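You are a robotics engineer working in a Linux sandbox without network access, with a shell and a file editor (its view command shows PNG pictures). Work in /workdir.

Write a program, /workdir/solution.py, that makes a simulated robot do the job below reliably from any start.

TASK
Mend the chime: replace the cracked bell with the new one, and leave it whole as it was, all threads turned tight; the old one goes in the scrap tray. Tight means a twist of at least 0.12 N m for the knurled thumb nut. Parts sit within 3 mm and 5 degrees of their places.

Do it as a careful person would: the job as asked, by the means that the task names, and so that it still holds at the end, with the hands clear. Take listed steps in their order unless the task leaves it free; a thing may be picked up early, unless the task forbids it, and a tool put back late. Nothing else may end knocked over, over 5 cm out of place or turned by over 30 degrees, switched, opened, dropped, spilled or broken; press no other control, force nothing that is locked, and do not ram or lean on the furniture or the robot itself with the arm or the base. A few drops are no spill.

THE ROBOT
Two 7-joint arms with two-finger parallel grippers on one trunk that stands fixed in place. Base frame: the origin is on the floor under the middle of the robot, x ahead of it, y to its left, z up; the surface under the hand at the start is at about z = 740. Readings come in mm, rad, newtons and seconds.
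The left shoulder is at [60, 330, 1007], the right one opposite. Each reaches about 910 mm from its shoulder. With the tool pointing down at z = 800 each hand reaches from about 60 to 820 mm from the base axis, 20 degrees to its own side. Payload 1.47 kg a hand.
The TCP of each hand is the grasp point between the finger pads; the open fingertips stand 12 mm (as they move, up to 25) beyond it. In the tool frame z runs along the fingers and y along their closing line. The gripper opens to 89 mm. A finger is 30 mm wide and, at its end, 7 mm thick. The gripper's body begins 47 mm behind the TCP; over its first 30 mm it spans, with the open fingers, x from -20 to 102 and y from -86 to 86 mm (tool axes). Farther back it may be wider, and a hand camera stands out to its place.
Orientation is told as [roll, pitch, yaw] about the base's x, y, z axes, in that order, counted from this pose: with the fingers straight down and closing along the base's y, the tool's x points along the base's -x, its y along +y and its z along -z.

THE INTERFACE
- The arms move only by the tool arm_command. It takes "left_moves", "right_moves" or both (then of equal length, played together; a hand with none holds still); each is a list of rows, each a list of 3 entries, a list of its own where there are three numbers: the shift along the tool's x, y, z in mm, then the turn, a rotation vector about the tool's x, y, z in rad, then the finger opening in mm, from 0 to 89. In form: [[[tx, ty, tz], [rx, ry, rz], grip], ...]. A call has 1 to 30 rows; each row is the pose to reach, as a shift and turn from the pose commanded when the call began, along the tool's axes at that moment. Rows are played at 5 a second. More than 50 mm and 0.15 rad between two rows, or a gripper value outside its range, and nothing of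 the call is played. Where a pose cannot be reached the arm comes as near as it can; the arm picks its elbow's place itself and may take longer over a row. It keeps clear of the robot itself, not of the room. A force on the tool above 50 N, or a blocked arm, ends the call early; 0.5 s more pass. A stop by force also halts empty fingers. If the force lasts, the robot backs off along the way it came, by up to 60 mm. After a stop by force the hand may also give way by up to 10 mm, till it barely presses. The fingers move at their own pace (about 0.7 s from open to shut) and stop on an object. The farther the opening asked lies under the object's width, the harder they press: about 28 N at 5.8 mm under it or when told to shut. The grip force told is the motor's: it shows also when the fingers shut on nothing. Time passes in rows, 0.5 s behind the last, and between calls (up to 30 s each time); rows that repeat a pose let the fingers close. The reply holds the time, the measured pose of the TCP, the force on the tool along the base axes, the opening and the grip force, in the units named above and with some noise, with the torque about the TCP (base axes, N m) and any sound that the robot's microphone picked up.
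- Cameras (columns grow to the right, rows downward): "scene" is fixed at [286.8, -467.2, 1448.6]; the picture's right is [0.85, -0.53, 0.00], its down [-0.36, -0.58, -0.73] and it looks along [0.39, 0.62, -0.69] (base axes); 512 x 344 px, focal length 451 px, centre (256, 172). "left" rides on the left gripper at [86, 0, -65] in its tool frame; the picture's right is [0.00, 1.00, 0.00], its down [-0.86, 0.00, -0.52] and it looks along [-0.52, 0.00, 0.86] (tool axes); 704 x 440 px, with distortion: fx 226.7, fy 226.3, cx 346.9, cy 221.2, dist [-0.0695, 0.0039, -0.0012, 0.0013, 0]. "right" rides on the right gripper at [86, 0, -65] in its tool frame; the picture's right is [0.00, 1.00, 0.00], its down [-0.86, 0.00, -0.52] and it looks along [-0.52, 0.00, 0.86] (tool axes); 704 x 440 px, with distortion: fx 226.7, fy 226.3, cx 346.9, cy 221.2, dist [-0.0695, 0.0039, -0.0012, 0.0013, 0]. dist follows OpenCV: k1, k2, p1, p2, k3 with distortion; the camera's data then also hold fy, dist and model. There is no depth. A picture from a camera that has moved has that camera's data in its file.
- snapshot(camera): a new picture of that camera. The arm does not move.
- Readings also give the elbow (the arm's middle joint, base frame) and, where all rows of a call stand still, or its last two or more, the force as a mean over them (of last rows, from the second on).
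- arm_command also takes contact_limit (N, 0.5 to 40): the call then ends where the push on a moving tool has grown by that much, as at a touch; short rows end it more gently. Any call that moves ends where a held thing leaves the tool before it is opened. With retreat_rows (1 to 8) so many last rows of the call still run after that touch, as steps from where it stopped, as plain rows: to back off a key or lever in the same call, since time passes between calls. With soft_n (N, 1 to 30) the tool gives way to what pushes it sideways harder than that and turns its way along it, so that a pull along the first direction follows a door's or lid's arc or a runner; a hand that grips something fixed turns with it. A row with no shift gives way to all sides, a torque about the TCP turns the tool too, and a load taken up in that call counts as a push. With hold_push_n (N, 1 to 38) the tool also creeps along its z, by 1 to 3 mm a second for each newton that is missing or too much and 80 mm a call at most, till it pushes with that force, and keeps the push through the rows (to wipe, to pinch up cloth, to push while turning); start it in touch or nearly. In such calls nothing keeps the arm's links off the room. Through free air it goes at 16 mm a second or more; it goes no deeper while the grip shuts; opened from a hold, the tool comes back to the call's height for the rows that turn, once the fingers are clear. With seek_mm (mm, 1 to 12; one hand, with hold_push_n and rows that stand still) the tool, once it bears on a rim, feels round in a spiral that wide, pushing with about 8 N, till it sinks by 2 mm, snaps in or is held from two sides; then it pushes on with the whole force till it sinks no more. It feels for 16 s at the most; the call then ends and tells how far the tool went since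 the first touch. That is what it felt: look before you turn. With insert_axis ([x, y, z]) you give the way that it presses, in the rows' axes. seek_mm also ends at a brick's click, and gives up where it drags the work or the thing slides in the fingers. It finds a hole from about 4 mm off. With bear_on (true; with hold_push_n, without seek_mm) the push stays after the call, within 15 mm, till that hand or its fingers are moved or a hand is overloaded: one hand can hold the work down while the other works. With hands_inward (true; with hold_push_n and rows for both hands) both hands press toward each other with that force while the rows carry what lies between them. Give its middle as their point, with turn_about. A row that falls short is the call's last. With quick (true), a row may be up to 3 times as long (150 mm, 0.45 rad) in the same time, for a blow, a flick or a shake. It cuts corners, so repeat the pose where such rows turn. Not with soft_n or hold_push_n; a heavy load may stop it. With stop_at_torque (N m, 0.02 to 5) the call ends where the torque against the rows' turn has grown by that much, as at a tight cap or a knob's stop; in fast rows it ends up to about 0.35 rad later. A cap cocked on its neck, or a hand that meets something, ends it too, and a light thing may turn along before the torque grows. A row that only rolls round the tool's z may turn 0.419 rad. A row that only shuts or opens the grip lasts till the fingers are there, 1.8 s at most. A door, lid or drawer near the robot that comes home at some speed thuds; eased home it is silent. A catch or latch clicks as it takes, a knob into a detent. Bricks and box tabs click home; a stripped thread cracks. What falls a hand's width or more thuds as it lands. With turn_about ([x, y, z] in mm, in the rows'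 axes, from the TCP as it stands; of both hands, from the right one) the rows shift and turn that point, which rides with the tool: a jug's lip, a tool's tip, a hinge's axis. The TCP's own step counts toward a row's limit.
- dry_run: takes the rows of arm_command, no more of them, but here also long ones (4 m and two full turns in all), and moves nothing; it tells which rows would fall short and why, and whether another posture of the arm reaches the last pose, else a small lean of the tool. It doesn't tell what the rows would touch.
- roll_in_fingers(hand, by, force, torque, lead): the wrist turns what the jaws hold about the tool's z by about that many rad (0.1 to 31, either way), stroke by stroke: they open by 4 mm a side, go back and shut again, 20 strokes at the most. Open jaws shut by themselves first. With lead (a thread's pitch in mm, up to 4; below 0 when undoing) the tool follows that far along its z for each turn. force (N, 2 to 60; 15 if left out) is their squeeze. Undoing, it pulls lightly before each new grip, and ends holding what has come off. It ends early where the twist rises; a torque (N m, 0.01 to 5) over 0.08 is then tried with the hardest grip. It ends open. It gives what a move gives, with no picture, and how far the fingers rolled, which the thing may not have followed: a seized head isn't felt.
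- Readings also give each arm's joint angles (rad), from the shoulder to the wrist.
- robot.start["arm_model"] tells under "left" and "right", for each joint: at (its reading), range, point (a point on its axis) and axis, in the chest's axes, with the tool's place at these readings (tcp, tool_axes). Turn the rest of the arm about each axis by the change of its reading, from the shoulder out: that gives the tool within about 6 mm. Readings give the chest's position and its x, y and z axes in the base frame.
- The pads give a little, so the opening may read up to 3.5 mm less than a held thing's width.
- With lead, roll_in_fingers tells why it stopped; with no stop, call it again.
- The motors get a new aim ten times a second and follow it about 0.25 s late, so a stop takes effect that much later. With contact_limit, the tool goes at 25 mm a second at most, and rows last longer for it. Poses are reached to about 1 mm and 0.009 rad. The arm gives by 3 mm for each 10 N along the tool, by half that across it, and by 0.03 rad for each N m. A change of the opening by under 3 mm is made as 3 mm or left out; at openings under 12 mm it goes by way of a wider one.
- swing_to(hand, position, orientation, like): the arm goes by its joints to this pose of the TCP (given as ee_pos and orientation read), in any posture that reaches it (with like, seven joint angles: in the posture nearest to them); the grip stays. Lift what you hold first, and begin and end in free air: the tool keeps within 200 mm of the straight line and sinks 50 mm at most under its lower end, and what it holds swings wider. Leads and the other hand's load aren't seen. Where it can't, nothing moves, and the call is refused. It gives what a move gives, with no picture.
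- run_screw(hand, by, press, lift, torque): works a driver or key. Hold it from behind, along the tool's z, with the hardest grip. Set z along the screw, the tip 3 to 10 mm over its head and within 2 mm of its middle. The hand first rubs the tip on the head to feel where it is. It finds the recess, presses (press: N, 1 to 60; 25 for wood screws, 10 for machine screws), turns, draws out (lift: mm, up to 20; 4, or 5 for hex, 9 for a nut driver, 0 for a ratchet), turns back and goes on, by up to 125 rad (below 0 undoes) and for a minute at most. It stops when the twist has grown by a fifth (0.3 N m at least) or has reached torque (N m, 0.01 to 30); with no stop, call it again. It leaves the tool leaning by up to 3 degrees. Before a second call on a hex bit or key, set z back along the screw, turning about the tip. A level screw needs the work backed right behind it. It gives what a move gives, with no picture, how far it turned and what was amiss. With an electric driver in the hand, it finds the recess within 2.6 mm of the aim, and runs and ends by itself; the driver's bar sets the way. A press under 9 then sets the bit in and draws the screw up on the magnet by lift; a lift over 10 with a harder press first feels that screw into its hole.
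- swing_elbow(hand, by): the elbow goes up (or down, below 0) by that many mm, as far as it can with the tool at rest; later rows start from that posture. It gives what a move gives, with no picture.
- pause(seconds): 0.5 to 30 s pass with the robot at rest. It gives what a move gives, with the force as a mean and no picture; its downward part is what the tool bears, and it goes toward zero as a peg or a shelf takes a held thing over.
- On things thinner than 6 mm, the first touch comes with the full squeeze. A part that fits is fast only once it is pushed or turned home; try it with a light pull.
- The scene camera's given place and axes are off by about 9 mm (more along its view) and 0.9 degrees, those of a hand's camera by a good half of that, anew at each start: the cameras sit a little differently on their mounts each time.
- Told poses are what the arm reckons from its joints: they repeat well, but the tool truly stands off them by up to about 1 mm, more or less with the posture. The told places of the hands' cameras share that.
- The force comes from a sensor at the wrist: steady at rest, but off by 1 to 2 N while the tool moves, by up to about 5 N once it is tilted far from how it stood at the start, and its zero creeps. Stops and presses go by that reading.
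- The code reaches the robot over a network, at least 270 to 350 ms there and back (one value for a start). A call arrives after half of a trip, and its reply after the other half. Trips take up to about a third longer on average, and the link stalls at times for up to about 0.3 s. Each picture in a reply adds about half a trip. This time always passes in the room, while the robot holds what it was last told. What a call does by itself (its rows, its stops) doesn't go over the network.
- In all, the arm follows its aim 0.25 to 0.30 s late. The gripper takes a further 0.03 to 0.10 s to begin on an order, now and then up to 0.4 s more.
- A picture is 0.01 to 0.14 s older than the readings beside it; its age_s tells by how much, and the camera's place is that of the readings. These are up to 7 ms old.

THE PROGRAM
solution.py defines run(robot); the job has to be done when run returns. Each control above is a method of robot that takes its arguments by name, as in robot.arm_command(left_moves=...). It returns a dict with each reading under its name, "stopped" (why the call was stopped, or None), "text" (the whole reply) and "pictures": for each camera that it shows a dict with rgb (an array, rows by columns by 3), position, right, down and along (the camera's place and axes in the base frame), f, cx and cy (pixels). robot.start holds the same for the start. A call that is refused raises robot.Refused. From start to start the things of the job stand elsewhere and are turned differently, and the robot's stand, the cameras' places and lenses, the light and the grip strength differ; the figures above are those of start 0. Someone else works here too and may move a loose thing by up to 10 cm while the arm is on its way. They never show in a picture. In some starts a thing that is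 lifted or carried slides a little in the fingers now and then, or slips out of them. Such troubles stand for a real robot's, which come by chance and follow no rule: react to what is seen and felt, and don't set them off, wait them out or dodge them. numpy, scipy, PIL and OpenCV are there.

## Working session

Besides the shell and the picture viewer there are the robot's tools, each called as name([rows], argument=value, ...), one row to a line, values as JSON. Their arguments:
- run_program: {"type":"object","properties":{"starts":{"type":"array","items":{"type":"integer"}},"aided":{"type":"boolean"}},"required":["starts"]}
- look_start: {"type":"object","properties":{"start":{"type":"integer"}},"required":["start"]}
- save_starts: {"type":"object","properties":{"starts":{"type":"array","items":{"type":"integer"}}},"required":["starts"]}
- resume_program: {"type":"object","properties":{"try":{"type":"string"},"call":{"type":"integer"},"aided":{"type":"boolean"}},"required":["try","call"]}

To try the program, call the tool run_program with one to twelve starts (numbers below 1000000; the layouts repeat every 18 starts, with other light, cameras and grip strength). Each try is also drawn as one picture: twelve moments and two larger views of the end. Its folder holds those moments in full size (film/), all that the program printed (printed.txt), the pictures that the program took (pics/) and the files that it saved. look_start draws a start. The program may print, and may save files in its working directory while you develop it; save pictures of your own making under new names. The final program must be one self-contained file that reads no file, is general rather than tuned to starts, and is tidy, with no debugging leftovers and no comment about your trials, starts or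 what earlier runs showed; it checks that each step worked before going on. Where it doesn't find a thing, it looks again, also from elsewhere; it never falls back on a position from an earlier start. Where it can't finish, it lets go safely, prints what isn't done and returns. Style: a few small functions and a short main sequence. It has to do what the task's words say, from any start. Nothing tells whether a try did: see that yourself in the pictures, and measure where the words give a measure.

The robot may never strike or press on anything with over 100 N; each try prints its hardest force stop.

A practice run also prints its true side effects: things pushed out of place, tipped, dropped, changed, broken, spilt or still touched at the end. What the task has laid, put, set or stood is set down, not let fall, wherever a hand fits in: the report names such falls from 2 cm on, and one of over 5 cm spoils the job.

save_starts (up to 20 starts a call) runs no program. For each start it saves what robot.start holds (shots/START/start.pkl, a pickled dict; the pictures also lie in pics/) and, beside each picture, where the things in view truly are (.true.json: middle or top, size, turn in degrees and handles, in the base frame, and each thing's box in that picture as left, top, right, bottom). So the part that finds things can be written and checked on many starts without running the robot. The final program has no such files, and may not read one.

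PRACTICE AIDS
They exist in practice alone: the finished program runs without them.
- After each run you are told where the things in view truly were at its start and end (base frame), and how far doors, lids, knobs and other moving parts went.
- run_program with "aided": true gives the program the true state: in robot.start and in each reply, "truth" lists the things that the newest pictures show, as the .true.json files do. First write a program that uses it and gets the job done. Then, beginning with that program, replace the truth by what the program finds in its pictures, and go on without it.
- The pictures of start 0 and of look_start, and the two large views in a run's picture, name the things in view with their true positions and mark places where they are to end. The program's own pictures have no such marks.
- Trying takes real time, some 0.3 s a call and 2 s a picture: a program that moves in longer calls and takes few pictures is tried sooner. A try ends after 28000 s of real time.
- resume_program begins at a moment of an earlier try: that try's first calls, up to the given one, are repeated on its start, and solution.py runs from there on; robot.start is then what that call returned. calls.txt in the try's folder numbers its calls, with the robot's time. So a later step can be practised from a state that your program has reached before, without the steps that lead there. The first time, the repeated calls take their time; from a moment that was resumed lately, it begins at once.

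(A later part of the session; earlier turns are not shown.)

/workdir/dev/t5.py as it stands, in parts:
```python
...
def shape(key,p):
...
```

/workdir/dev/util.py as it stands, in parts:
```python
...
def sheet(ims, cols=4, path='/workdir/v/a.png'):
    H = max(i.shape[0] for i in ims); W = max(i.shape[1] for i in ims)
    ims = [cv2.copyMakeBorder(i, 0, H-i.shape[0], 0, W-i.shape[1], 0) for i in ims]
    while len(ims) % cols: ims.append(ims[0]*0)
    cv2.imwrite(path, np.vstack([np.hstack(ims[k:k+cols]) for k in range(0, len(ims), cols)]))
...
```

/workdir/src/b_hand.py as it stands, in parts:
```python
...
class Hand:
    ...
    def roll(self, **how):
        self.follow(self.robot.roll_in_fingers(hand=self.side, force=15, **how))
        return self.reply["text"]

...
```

run_program(starts=[1000,1001,1002,1003,1004,1005,1006,1007,1008,1009,1010,1011])

```text
start 1000: the program ran to its end; ended at 972 s after 380 calls; force stops 0; side effects: none; picture: runs/040_start1000/film.png
truly, at the start (base frame, mm): largest bell middle [670.0, -10.0, 773.0], turned -90.0 degrees; second largest bell middle [670.0, -10.0, 797.0], turned -90.0 degrees; middle bell middle [670.0, -10.0, 821.0], turned -90.0 degrees; new bell middle [606.0, -181.0, 751.0], turned -55.0 degrees; smallest bell middle [670.0, -10.0, 869.0], turned -90.0 degrees; knurled thumb nut middle [670.0, -10.0, 893.0], turned -90.0 degrees; cracked bell middle [670.0, -10.0, 845.0], turned -90.0 degrees; scrap top [730.0, 210.0, 744.0], turned -90.0 degrees; fly arbor middle [543.0, -398.0, 777.0], turned -90.0 degrees; bell stand middle [670.0, -10.0, 820.0], turned -90.0 degrees
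truly, at the end (base frame, mm): largest bell middle [670.0, -10.0, 773.0], turned -90.0 degrees; second largest bell middle [670.0, -10.0, 797.0], turned -90.0 degrees; middle bell middle [670.0, -10.0, 821.0], turned -90.0 degrees; new bell middle [670.0, -10.0, 845.0], turned -34.0 degrees; smallest bell middle [670.0, -10.0, 869.0], turned -90.0 degrees; red fibre collet middle [670.0, -10.0, 882.0], turned -90.0 degrees; knurled thumb nut middle [670.0, -10.0, 893.0], turned 34.0 degrees; cracked bell middle [733.0, 213.0, 755.0], turned -71.0 degrees; scrap top [730.0, 210.0, 744.0], turned -90.0 degrees; scrap tray middle [730.0, 210.0, 752.0], turned -90.0 degrees; bell stand middle [670.0, -10.0, 820.0], turned -90.0 degrees; fly arbor middle [543.0, -398.0, 777.0], turned -90.0 degrees

start 1001: the program ran to its end; ended at 907 s after 339 calls; force stops 0; side effects: none; picture: runs/040_start1001/film.png
truly, at the start (base frame, mm): largest bell middle [670.0, 90.0, 773.0], turned -90.0 degrees; second largest bell middle [670.0, 90.0, 797.0], turned -90.0 degrees; middle bell middle [670.0, 90.0, 821.0], turned -90.0 degrees; new bell middle [657.0, -20.0, 751.0], turned 135.0 degrees; smallest bell middle [670.0, 90.0, 869.0], turned -90.0 degrees; red fibre collet middle [670.0, 90.0, 883.0], turned -90.0 degrees; knurled thumb nut middle [670.0, 90.0, 893.0], turned -90.0 degrees; cracked bell middle [670.0, 90.0, 845.0], turned -90.0 degrees; scrap top [730.0, 310.0, 744.0], turned -90.0 degrees; fly arbor middle [543.0, -298.0, 777.0], turned -90.0 degrees
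truly, at the end (base frame, mm): largest bell middle [670.0, 90.0, 773.0], turned -90.0 degrees; second largest bell middle [670.0, 90.0, 797.0], turned -90.0 degrees; middle bell middle [670.0, 90.0, 821.0], turned -90.0 degrees; new bell middle [670.0, 90.0, 845.0], turned 97.0 degrees; smallest bell middle [670.0, 89.0, 869.0], turned -90.0 degrees; red fibre collet middle [670.0, 90.0, 882.0], turned -90.0 degrees; knurled thumb nut middle [670.0, 90.0, 893.0], turned 9.0 degrees; cracked bell middle [733.0, 312.0, 755.0], turned -70.0 degrees; scrap top [730.0, 310.0, 744.0], turned -90.0 degrees; scrap tray middle [730.0, 310.0, 752.0], turned -90.0 degrees; bell stand middle [670.0, 90.0, 820.0], turned -90.0 degrees; fly arbor middle [543.0, -298.0, 777.0], turned -90.0 degrees

start 1002: the program ran to its end; ended at 905 s after 341 calls; force stops 0; side effects: none; picture: runs/040_start1002/film.png
truly, at the start (base frame, mm): largest bell middle [620.0, 40.0, 773.0], turned -90.0 degrees; second largest bell middle [620.0, 40.0, 797.0], turned -90.0 degrees; middle bell middle [620.0, 40.0, 821.0], turned -90.0 degrees; new bell middle [497.0, -48.0, 751.0], turned -47.0 degrees; smallest bell middle [620.0, 40.0, 869.0], turned -90.0 degrees; red fibre collet middle [620.0, 40.0, 883.0], turned -90.0 degrees; knurled thumb nut middle [620.0, 40.0, 893.0], turned -90.0 degrees; cracked bell middle [620.0, 40.0, 845.0], turned -90.0 degrees; scrap top [680.0, 260.0, 744.0], turned -90.0 degrees; fly arbor middle [493.0, -348.0, 777.0], turned -90.0 degrees; warning wheel middle [493.0, -418.0, 777.0], turned -90.0 degrees; pin wheel middle [555.0, -383.0, 777.0], turned -90.0 degrees
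truly, at the end (base frame, mm): largest bell middle [620.0, 40.0, 773.0], turned -90.0 degrees; second largest bell middle [620.0, 40.0, 797.0], turned -90.0 degrees; middle bell middle [620.0, 40.0, 821.0], turned -90.0 degrees; new bell middle [620.0, 40.0, 845.0], turned -35.0 degrees; smallest bell middle [620.0, 40.0, 869.0], turned -89.0 degrees; red fibre collet middle [620.0, 40.0, 882.0], turned -90.0 degrees; knurled thumb nut middle [620.0, 40.0, 893.0], turned 32.0 degrees; cracked bell middle [683.0, 261.0, 755.0], turned -68.0 degrees; scrap top [680.0, 260.0, 744.0], turned -90.0 degrees; scrap tray middle [680.0, 260.0, 752.0], turned -90.0 degrees; fly arbor middle [493.0, -348.0, 777.0], turned -90.0 degrees; bell stand middle [620.0, 40.0, 820.0], turned -90.0 degrees; warning wheel middle [493.0, -418.0, 777.0], turned -90.0 degrees; pin wheel middle [555.0, -383.0, 777.0], turned -90.0 degrees

start 1003: the program ran to its end; ended at 1211 s after 492 calls; force stops 0; side effects: none; picture: runs/040_start1003/film.png
truly, at the start (base frame, mm): largest bell middle [620.0, 40.0, 773.0], turned -90.0 degrees; second largest bell middle [620.0, 40.0, 797.0], turned -90.0 degrees; middle bell middle [620.0, 40.0, 821.0], turned -90.0 degrees; new bell middle [650.0, -83.0, 751.0], turned 65.0 degrees; smallest bell middle [620.0, 40.0, 869.0], turned -90.0 degrees; red fibre collet middle [620.0, 40.0, 883.0], turned -90.0 degrees; knurled thumb nut middle [620.0, 40.0, 893.0], turned -90.0 degrees; cracked bell middle [620.0, 40.0, 845.0], turned -90.0 degrees; scrap top [680.0, 260.0, 744.0], turned -90.0 degrees; fly arbor middle [493.0, -348.0, 777.0], turned -90.0 degrees; pin wheel middle [555.0, -383.0, 777.0], turned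 -90.0 degrees; warning wheel middle [493.0, -418.0, 777.0], turned -90.0 degrees; strike train block middle [525.0, -405.0, 748.0], turned -90.0 degrees; bell stand middle [620.0, 40.0, 820.0], turned -90.0 degrees; great wheel middle [555.0, -453.0, 777.0], turned -90.0 degrees
truly, at the end (base frame, mm): largest bell middle [620.0, 40.0, 773.0], turned -90.0 degrees; second largest bell middle [620.0, 40.0, 797.0], turned -90.0 degrees; middle bell middle [620.0, 40.0, 821.0], turned -90.0 degrees; new bell middle [620.0, 40.0, 845.0], turned -138.0 degrees; smallest bell middle [620.0, 40.0, 869.0], turned -90.0 degrees; red fibre collet middle [620.0, 40.0, 882.0], turned -90.0 degrees; knurled thumb nut middle [620.0, 40.0, 893.0], turned 38.0 degrees; cracked bell middle [683.0, 261.0, 755.0], turned -69.0 degrees; scrap top [680.0, 260.0, 744.0], turned -90.0 degrees; fly arbor middle [493.0, -348.0, 777.0], turned -90.0 degrees; scrap tray middle [680.0, 260.0, 752.0], turned -90.0 degrees; pin wheel middle [555.0, -383.0, 777.0], turned -90.0 degrees; warning wheel middle [493.0, -418.0, 777.0], turned -90.0 degrees; bell stand middle [620.0, 40.0, 820.0], turned -90.0 degrees; strike train block middle [525.0, -405.0, 748.0], turned -90.0 degrees; chime leaflet middle [863.0, 151.0, 873.0], turned -94.0 degrees

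start 1004: the program ran to its end; ended at 965 s after 375 calls; force stops 0; side effects: none; picture: runs/040_start1004/film.png
truly, at the start (base frame, mm): largest bell middle [620.0, 40.0, 773.0], turned -90.0 degrees; second largest bell middle [620.0, 40.0, 797.0], turned -90.0 degrees; middle bell middle [620.0, 40.0, 821.0], turned -90.0 degrees; new bell middle [553.0, -87.0, 751.0], turned -14.0 degrees; smallest bell middle [620.0, 40.0, 869.0], turned -90.0 degrees; red fibre collet middle [620.0, 40.0, 883.0], turned -90.0 degrees; knurled thumb nut middle [620.0, 40.0, 893.0], turned -90.0 degrees; cracked bell middle [620.0, 40.0, 845.0], turned -90.0 degrees; scrap top [680.0, 260.0, 744.0], turned -90.0 degrees; fly arbor middle [493.0, -348.0, 777.0], turned -90.0 degrees
truly, at the end (base frame, mm): largest bell middle [620.0, 40.0, 773.0], turned -90.0 degrees; second largest bell middle [620.0, 40.0, 797.0], turned -90.0 degrees; middle bell middle [620.0, 40.0, 821.0], turned -90.0 degrees; new bell middle [620.0, 40.0, 845.0], turned -2.0 degrees; smallest bell middle [620.0, 40.0, 869.0], turned -90.0 degrees; red fibre collet middle [620.0, 40.0, 882.0], turned -90.0 degrees; knurled thumb nut middle [620.0, 40.0, 893.0], turned 2.0 degrees; cracked bell middle [683.0, 262.0, 755.0], turned -69.0 degrees; scrap top [680.0, 260.0, 744.0], turned -90.0 degrees; scrap tray middle [680.0, 260.0, 752.0], turned -90.0 degrees; bell stand middle [620.0, 40.0, 820.0], turned -90.0 degrees; fly arbor middle [493.0, -348.0, 777.0], turned -90.0 degrees

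start 1005: the program ran to its end; ended at 925 s after 351 calls; force stops 0; side effects: none; picture: runs/040_start1005/film.png
truly, at the start (base frame, mm): largest bell middle [620.0, 40.0, 773.0], turned -90.0 degrees; second largest bell middle [620.0, 40.0, 797.0], turned -90.0 degrees; middle bell middle [620.0, 40.0, 821.0], turned -90.0 degrees; new bell middle [462.0, -96.0, 751.0], turned -26.0 degrees; smallest bell middle [620.0, 40.0, 869.0], turned -90.0 degrees; red fibre collet middle [620.0, 40.0, 883.0], turned -90.0 degrees; knurled thumb nut middle [620.0, 40.0, 893.0], turned -90.0 degrees; cracked bell middle [620.0, 40.0, 845.0], turned -90.0 degrees; scrap top [680.0, 260.0, 744.0], turned -90.0 degrees; fly arbor middle [493.0, -348.0, 777.0], turned -90.0 degrees; bell stand middle [620.0, 40.0, 820.0], turned -90.0 degrees
truly, at the end (base frame, mm): largest bell middle [620.0, 40.0, 773.0], turned -90.0 degrees; second largest bell middle [620.0, 40.0, 797.0], turned -90.0 degrees; middle bell middle [620.0, 40.0, 821.0], turned -90.0 degrees; new bell middle [620.0, 39.0, 845.0], turned -7.0 degrees; smallest bell middle [620.0, 40.0, 869.0], turned -90.0 degrees; red fibre collet middle [620.0, 40.0, 882.0], turned -89.0 degrees; knurled thumb nut middle [620.0, 40.0, 893.0], turned 28.0 degrees; cracked bell middle [683.0, 263.0, 755.0], turned -69.0 degrees; scrap top [680.0, 260.0, 744.0], turned -90.0 degrees; scrap tray middle [680.0, 260.0, 752.0], turned -90.0 degrees; bell stand middle [620.0, 40.0, 820.0], turned -90.0 degrees; fly arbor middle [493.0, -348.0, 777.0], turned -90.0 degrees

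start 1006: the program ran to its end; ended at 1116 s after 385 calls; force stops 0; side effects: none; picture: runs/040_start1006/film.png
truly, at the start (base frame, mm): largest bell middle [720.0, 90.0, 773.0], turned -90.0 degrees; second largest bell middle [720.0, 90.0, 797.0], turned -90.0 degrees; middle bell middle [720.0, 90.0, 821.0], turned -90.0 degrees; new bell middle [621.0, -126.0, 751.0], turned 3.0 degrees; smallest bell middle [720.0, 90.0, 869.0], turned -90.0 degrees; knurled thumb nut middle [720.0, 90.0, 893.0], turned -90.0 degrees; cracked bell middle [720.0, 90.0, 845.0], turned -90.0 degrees; scrap top [780.0, 310.0, 744.0], turned -90.0 degrees
truly, at the end (base frame, mm): largest bell middle [720.0, 90.0, 773.0], turned -90.0 degrees; second largest bell middle [720.0, 90.0, 797.0], turned -90.0 degrees; middle bell middle [720.0, 90.0, 821.0], turned -90.0 degrees; new bell middle [720.0, 90.0, 845.0], turned 25.0 degrees; smallest bell middle [720.0, 90.0, 869.0], turned -90.0 degrees; red fibre collet middle [720.0, 90.0, 882.0], turned -90.0 degrees; knurled thumb nut middle [720.0, 90.0, 893.0], turned -76.0 degrees; cracked bell middle [783.0, 312.0, 755.0], turned -71.0 degrees; scrap top [780.0, 310.0, 744.0], turned -90.0 degrees; scrap tray middle [780.0, 310.0, 752.0], turned -90.0 degrees; bell stand middle [720.0, 90.0, 820.0], turned -90.0 degrees

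start 1007: the program ran to its end; ended at 1053 s after 427 calls; force stops 0; side effects: none; picture: runs/040_start1007/film.png
truly, at the start (base frame, mm): largest bell middle [620.0, 40.0, 773.0], turned -90.0 degrees; second largest bell middle [620.0, 40.0, 797.0], turned -90.0 degrees; middle bell middle [620.0, 40.0, 821.0], turned -90.0 degrees; new bell middle [589.0, -210.0, 751.0], turned 152.0 degrees; smallest bell middle [620.0, 40.0, 869.0], turned -90.0 degrees; knurled thumb nut middle [620.0, 40.0, 893.0], turned -90.0 degrees; cracked bell middle [620.0, 40.0, 845.0], turned -90.0 degrees; scrap top [680.0, 260.0, 744.0], turned -90.0 degrees; fly arbor middle [493.0, -348.0, 777.0], turned -90.0 degrees
truly, at the end (base frame, mm): largest bell middle [620.0, 40.0, 773.0], turned -90.0 degrees; second largest bell middle [620.0, 40.0, 797.0], turned -90.0 degrees; middle bell middle [620.0, 39.0, 821.0], turned -90.0 degrees; new bell middle [620.0, 40.0, 845.0], turned -168.0 degrees; smallest bell middle [620.0, 39.0, 869.0], turned -89.0 degrees; red fibre collet middle [620.0, 39.0, 882.0], turned -99.0 degrees; knurled thumb nut middle [620.0, 40.0, 893.0], turned 29.0 degrees; cracked bell middle [683.0, 259.0, 755.0], turned -65.0 degrees; scrap top [680.0, 260.0, 744.0], turned -90.0 degrees; scrap tray middle [680.0, 260.0, 752.0], turned -90.0 degrees; bell stand middle [620.0, 40.0, 820.0], turned -90.0 degrees; fly arbor middle [493.0, -348.0, 777.0], turned -90.0 degrees

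start 1008: the program ran to its end; ended at 905 s after 340 calls; force stops 0; side effects: none; picture: runs/040_start1008/film.png
truly, at the start (base frame, mm): largest bell middle [620.0, 40.0, 773.0], turned -90.0 degrees; second largest bell middle [620.0, 40.0, 797.0], turned -90.0 degrees; middle bell middle [620.0, 40.0, 821.0], turned -90.0 degrees; new bell middle [571.0, -157.0, 751.0], turned -23.0 degrees; smallest bell middle [620.0, 40.0, 869.0], turned -90.0 degrees; red fibre collet middle [620.0, 40.0, 883.0], turned -90.0 degrees; knurled thumb nut middle [620.0, 40.0, 893.0], turned -90.0 degrees; cracked bell middle [620.0, 40.0, 845.0], turned -90.0 degrees; scrap top [680.0, 260.0, 744.0], turned -90.0 degrees; fly arbor middle [493.0, -348.0, 777.0], turned -90.0 degrees; pin wheel middle [555.0, -383.0, 777.0], turned -90.0 degrees; warning wheel middle [493.0, -418.0, 777.0], turned -90.0 degrees; bell stand middle [620.0, 40.0, 820.0], turned -90.0 degrees; strike train block middle [525.0, -405.0, 748.0], turned -90.0 degrees; great wheel middle [555.0, -453.0, 777.0], turned -90.0 degrees
truly, at the end (base frame, mm): largest bell middle [620.0, 40.0, 773.0], turned -90.0 degrees; second largest bell middle [620.0, 40.0, 797.0], turned -90.0 degrees; middle bell middle [620.0, 40.0, 821.0], turned -90.0 degrees; new bell middle [620.0, 40.0, 845.0], turned -7.0 degrees; smallest bell middle [620.0, 40.0, 869.0], turned -90.0 degrees; red fibre collet middle [620.0, 40.0, 882.0], turned -89.0 degrees; knurled thumb nut middle [620.0, 40.0, 893.0], turned 28.0 degrees; cracked bell middle [683.0, 262.0, 755.0], turned -69.0 degrees; scrap top [680.0, 260.0, 744.0], turned -90.0 degrees; scrap tray middle [680.0, 260.0,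 752.0], turned -90.0 degrees; fly arbor middle [493.0, -348.0, 777.0], turned -90.0 degrees; pin wheel middle [555.0, -383.0, 777.0], turned -90.0 degrees; bell stand middle [620.0, 40.0, 820.0], turned -90.0 degrees; warning wheel middle [493.0, -418.0, 777.0], turned -90.0 degrees; strike train block middle [525.0, -405.0, 748.0], turned -90.0 degrees; great wheel middle [555.0, -453.0, 777.0], turned -90.0 degrees

start 1009: the program ran to its end; ended at 982 s after 380 calls; force stops 0; side effects: none; picture: runs/040_start1009/film.png
truly, at the start (base frame, mm): largest bell middle [670.0, -10.0, 773.0], turned -90.0 degrees; second largest bell middle [670.0, -10.0, 797.0], turned -90.0 degrees; middle bell middle [670.0, -10.0, 821.0], turned -90.0 degrees; new bell middle [637.0, -152.0, 751.0], turned 98.0 degrees; smallest bell middle [670.0, -10.0, 869.0], turned -90.0 degrees; red fibre collet middle [670.0, -10.0, 883.0], turned -90.0 degrees; knurled thumb nut middle [670.0, -10.0, 893.0], turned -90.0 degrees; cracked bell middle [670.0, -10.0, 845.0], turned -90.0 degrees; scrap top [730.0, 210.0, 744.0], turned -90.0 degrees; fly arbor middle [543.0, -398.0, 777.0], turned -90.0 degrees; warning wheel middle [543.0, -468.0, 777.0], turned -90.0 degrees; pin wheel middle [605.0, -433.0, 777.0], turned -90.0 degrees
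truly, at the end (base frame, mm): largest bell middle [670.0, -10.0, 773.0], turned -90.0 degrees; second largest bell middle [670.0, -10.0, 797.0], turned -90.0 degrees; middle bell middle [670.0, -10.0, 821.0], turned -90.0 degrees; new bell middle [670.0, -10.0, 845.0], turned 117.0 degrees; smallest bell middle [670.0, -10.0, 869.0], turned -90.0 degrees; red fibre collet middle [670.0, -10.0, 882.0], turned -90.0 degrees; knurled thumb nut middle [670.0, -10.0, 893.0], turned 33.0 degrees; cracked bell middle [733.0, 210.0, 755.0], turned -71.0 degrees; scrap top [730.0, 210.0, 744.0], turned -90.0 degrees; scrap tray middle [730.0, 210.0, 752.0], turned -90.0 degrees; fly arbor middle [543.0, -398.0, 777.0], turned -90.0 degrees; bell stand middle [670.0, -10.0, 820.0], turned -90.0 degrees; warning wheel middle [543.0, -468.0, 777.0], turned -90.0 degrees; pin wheel middle [605.0, -433.0, 777.0], turned -90.0 degrees; strike train block middle [575.0, -455.0, 748.0], turned -90.0 degrees

start 1010: the program ran to its end; ended at 1416 s after 610 calls; force stops 0; side effects: none; picture: runs/040_start1010/film.png
truly, at the start (base frame, mm): largest bell middle [620.0, 40.0, 773.0], turned -90.0 degrees; second largest bell middle [620.0, 40.0, 797.0], turned -90.0 degrees; middle bell middle [620.0, 40.0, 821.0], turned -90.0 degrees; new bell middle [494.0, 21.0, 751.0], turned 68.0 degrees; smallest bell middle [620.0, 40.0, 869.0], turned -90.0 degrees; red fibre collet middle [620.0, 40.0, 883.0], turned -90.0 degrees; knurled thumb nut middle [620.0, 40.0, 893.0], turned -90.0 degrees; cracked bell middle [620.0, 40.0, 845.0], turned -90.0 degrees; scrap top [680.0, 260.0, 744.0], turned -90.0 degrees; fly arbor middle [493.0, -348.0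, 777.0], turned -90.0 degrees
truly, at the end (base frame, mm): largest bell middle [620.0, 40.0, 773.0], turned -90.0 degrees; second largest bell middle [620.0, 40.0, 797.0], turned -90.0 degrees; middle bell middle [620.0, 40.0, 821.0], turned -90.0 degrees; new bell middle [620.0, 40.0, 845.0], turned 73.0 degrees; smallest bell middle [620.0, 40.0, 869.0], turned -90.0 degrees; red fibre collet middle [620.0, 40.0, 882.0], turned -90.0 degrees; knurled thumb nut middle [620.0, 40.0, 893.0], turned 22.0 degrees; cracked bell middle [683.0, 261.0, 755.0], turned -69.0 degrees; scrap top [680.0, 260.0, 744.0], turned -90.0 degrees; scrap tray middle [680.0, 260.0, 752.0], turned -90.0 degrees; bell stand middle [620.0, 40.0, 820.0], turned -90.0 degrees; fly arbor middle [493.0, -348.0, 777.0], turned -90.0 degrees

start 1011: the program ran to its end; ended at 893 s after 337 calls; force stops 0; side effects: none; picture: runs/040_start1011/film.png
truly, at the start (base frame, mm): largest bell middle [670.0, -10.0, 773.0], turned -90.0 degrees; second largest bell middle [670.0, -10.0, 797.0], turned -90.0 degrees; middle bell middle [670.0, -10.0, 821.0], turned -90.0 degrees; new bell middle [584.0, -142.0, 751.0], turned -175.0 degrees; smallest bell middle [670.0, -10.0, 869.0], turned -90.0 degrees; knurled thumb nut middle [670.0, -10.0, 893.0], turned -90.0 degrees; cracked bell middle [670.0, -10.0, 845.0], turned -90.0 degrees; scrap top [730.0, 210.0, 744.0], turned -90.0 degrees
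truly, at the end (base frame, mm): largest bell middle [670.0, -10.0, 773.0], turned -90.0 degrees; second largest bell middle [670.0, -10.0, 797.0], turned -90.0 degrees; middle bell middle [670.0, -10.0, 821.0], turned -90.0 degrees; new bell middle [670.0, -10.0, 845.0], turned -163.0 degrees; smallest bell middle [670.0, -10.0, 869.0], turned -90.0 degrees; red fibre collet middle [670.0, -10.0, 882.0], turned -58.0 degrees; knurled thumb nut middle [670.0, -10.0, 893.0], turned 31.0 degrees; cracked bell middle [733.0, 210.0, 755.0], turned -71.0 degrees; scrap top [730.0, 210.0, 744.0], turned -90.0 degrees; scrap tray middle [730.0, 210.0, 752.0], turned -90.0 degrees; bell stand middle [670.0, -10.0, 820.0], turned -90.0 degrees
```

```bash
cd /workdir && ls runs/040_start1010 runs/040_start1010/film; head -c 600 runs/040_start1010/calls.txt; echo; for d in runs/040_start*; do echo $d $(wc -c < $d/printed.txt) $(grep -c "left the tool" $d/calls.txt) $(grep -c "torque asked" $d/calls.txt) $(grep -c roll_in $d/calls.txt); done; ls runs/040_start1010/pics | head -5; ls runs/040_start1010/pics | wc -l
```

```text
runs/040_start1010:
calls.txt
film
film.png
pics
printed.txt
solution.py

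runs/040_start1010/film:
00_0s.png
01_27s.png
02_55s.png
03_237s.png
04_294s.png
05_365s.png
06_476s.png
07_590s.png
08_730s.png
09_901s.png
10_1112s.png
11_1416s.png
1 2.8 s swing_to
2 4.8 s swing_to
3 6.1 s pause
4 6.4 s snapshot
5 8.9 s arm_command
6 10.2 s pause
7 10.5 s snapshot
8 15.5 s arm_command
9 20.2 s arm_command
10 21.5 s pause
11 21.9 s snapshot
12 25.7 s arm_command
13 27.0 s pause
14 27.4 s snapshot
15 31.0 s arm_command
16 32.3 s pause
17 32.6 s snapshot
18 36.5 s arm_command
19 37.8 s pause
20 38.1 s snapshot
21 40.3 s arm_command
22 42.2 s arm_command
23 49.1 s arm_command
24 51.0 s arm_command
25 52.5 s arm_command
26 53.8 s arm_command
27 55.1 s pause
28 55.5 s snapshot
29 57.9 s arm_command
30 59.2 s arm_command
31 60.9 s arm_command
3
runs/040_start1000 0 0 0 6
runs/040_start1001 0 0 0 6
runs/040_start1002 0 0 0 6
runs/040_start1003 0 0 0 6
runs/040_start1004 0 0 0 6
runs/040_start1005 0 0 0 6
runs/040_start1006 0 0 0 8
runs/040_start1007 0 0 0 6
runs/040_start1008 0 0 0 6
runs/040_start1009 0 0 0 6
runs/040_start1010 0 0 0 6
runs/040_start1011 0 0 0 6
000_left.json
000_left.png
000_right.json
000_right.png
000_scene.json
276
```

```bash
cd /workdir && cat > dev/sheet.py <<'E'
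import sys,glob,cv2,numpy as np
d,a,b=sys.argv[1],int(sys.argv[2]),int(sys.argv[3])
fs=[f for f in sorted(glob.glob(f'runs/{d}/pics/*.png')) if not f.split('/')[-1].startswith('000')][a:b]
T=[]
for f in fs:
    im=cv2.imread(f)[40:400,150:550]; im=cv2.resize(im,(160,144),interpolation=cv2.INTER_AREA)
    cv2.putText(im,f.split('/')[-1][:5],(2,12),0,0.45,(0,255,255),1); T.append(im)
while len(T)%10: T.append(np.zeros_like(T[0]))
cv2.imwrite('dev/sheet.png',np.vstack([np.hstack(T[i:i+10]) for i in range(0,len(T),10)]))
print(len(fs))
E
cat > dev/ends.py <<'E'
import sys,glob,cv2,numpy as np
T=[]
for d in sorted(glob.glob(f'runs/{sys.argv[1]}_start*')):
    im=cv2.imread(sorted(glob.glob(d+'/film/*.png'))[-1]); h,w=im.shape[:2]
    im=cv2.resize(im[int(h*.2):int(h*.95),int(w*.15):int(w*.75)],(360,300),interpolation=cv2.INTER_CUBIC)
    cv2.putText(im,d.split('start')[1],(2,16),0,0.6,(0,255,255),2); T.append(im)
while len(T)%4: T.append(np.zeros_like(T[0]))
cv2.imwrite('dev/ends.png',np.vstack([np.hstack(T[i:i+4]) for i in range(0,len(T),4)]))
E
python dev/ends.py 040; python dev/sheet.py 040_start1010 8 108
```

```text
100
```

View /workdir/dev/ends.png

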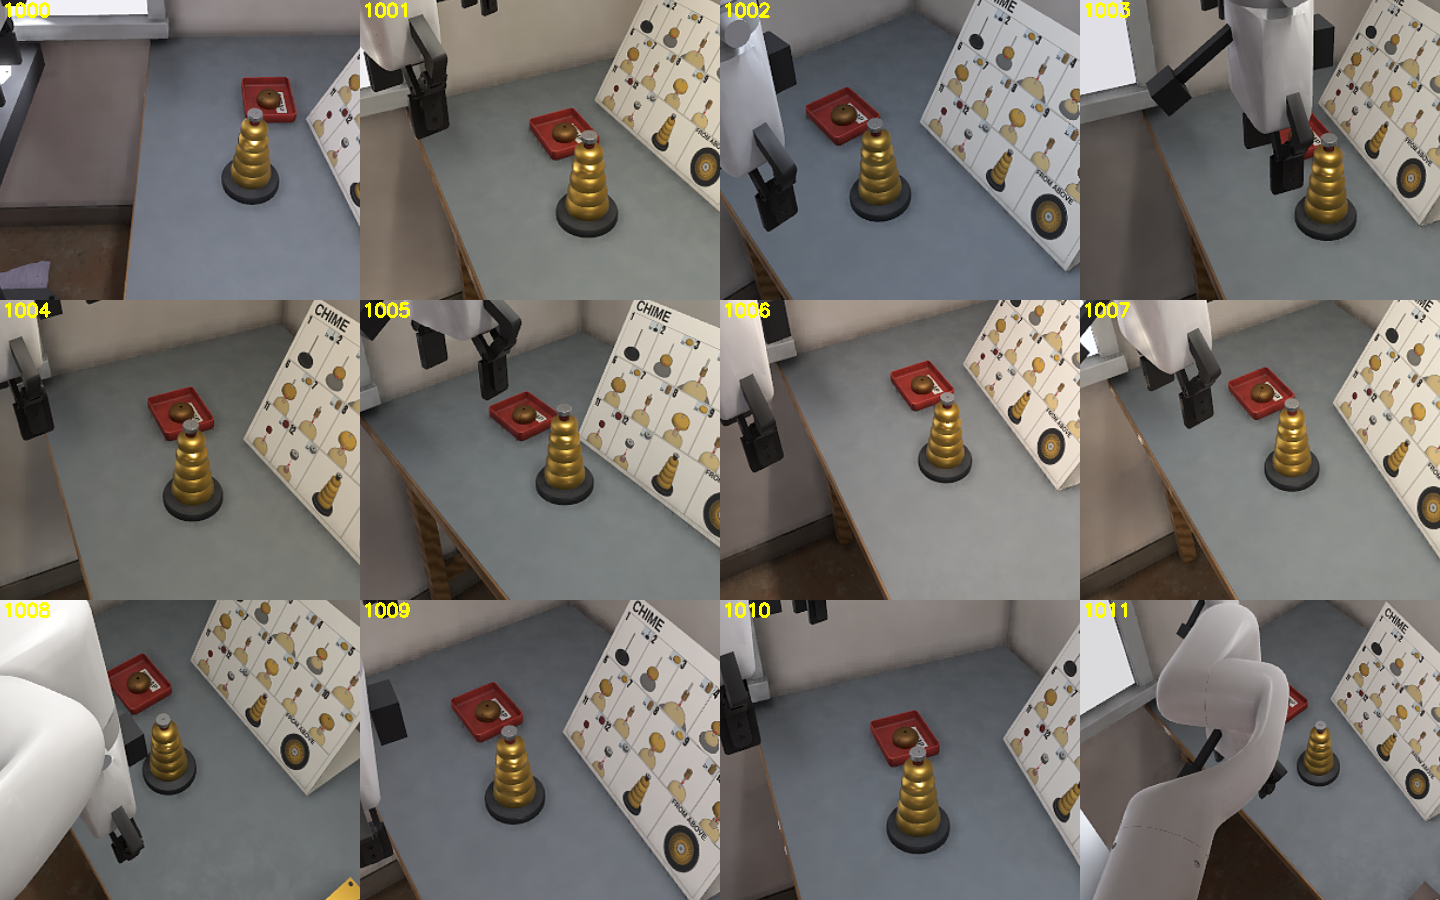

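View /workdir/dev/sheet.png

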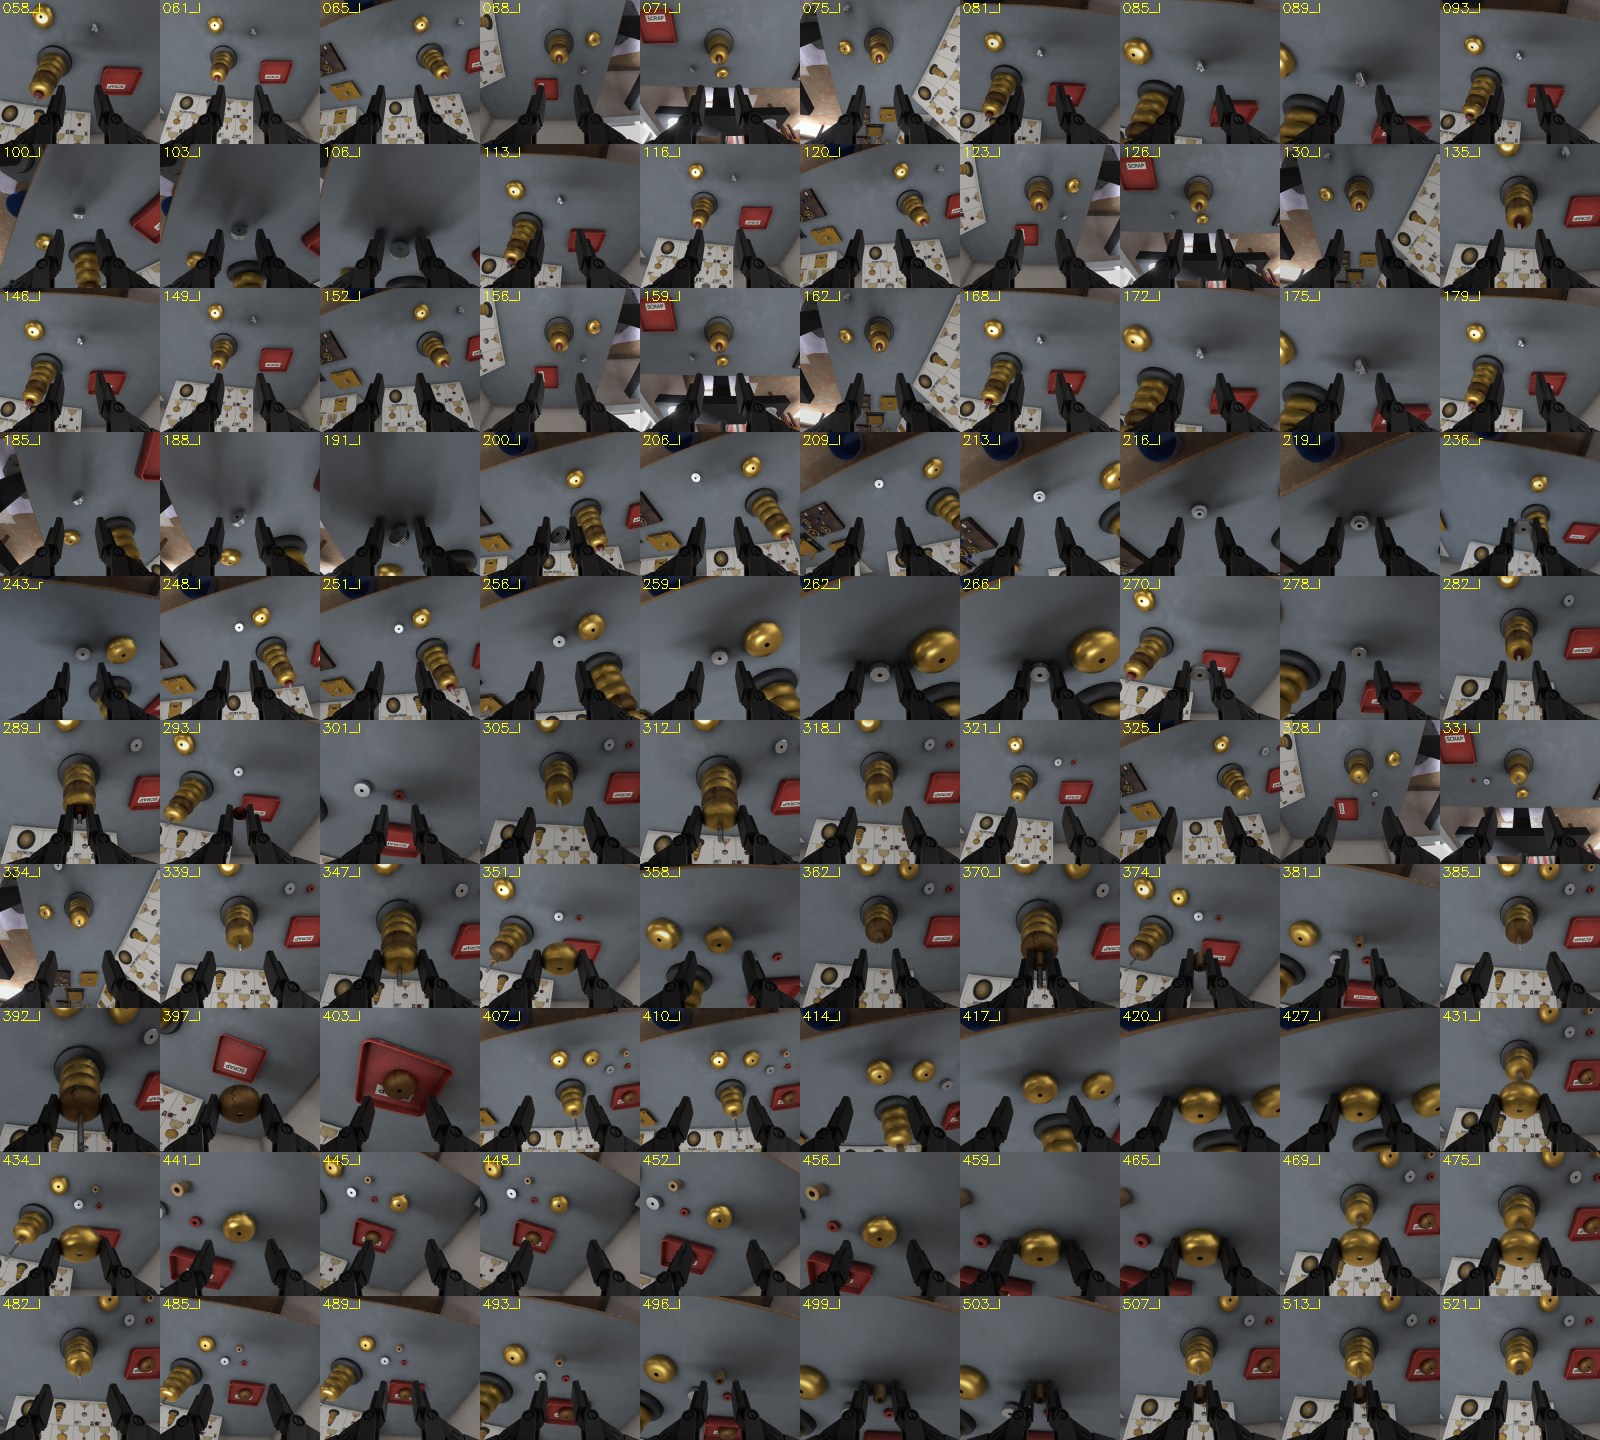

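```bash
cd /workdir && sed -i 's/(160,144)/(110,99)/; s/%10/%14/; s/i+10/i+14/; s/len(T),10/len(T),14/; s#dev/sheet.png#dev/sheet_%s.png#; s#.png.,np.vstack#.png'"'"'%d[-4:],np.vstack#' dev/sheet.py && for s in 1003 1007 1004 1005; do python dev/sheet.py 040_start$s 6 140; done; grep -n roll runs/040_start1006/calls.txt runs/040_start1000/calls.txt | cut -d: -f1,3 | sed 's#runs/040_start##; s#/calls.txt##; s/roll_in_fingers//' | tr '\n' ';'
```

```text
95
87
75
69
1006:33 131.9 s ;1006:34 205.9 s ;1006:35 272.2 s ;1006:36 336.0 s ;1006:37 352.9 s ;1006:372 989.9 s ;1006:375 1053.1 s ;1006:377 1099.2 s ;1000:35 133.6 s ;1000:36 209.4 s ;1000:37 239.5 s ;1000:366 843.9 s ;1000:370 908.1 s ;1000:372 954.2 s ;
```

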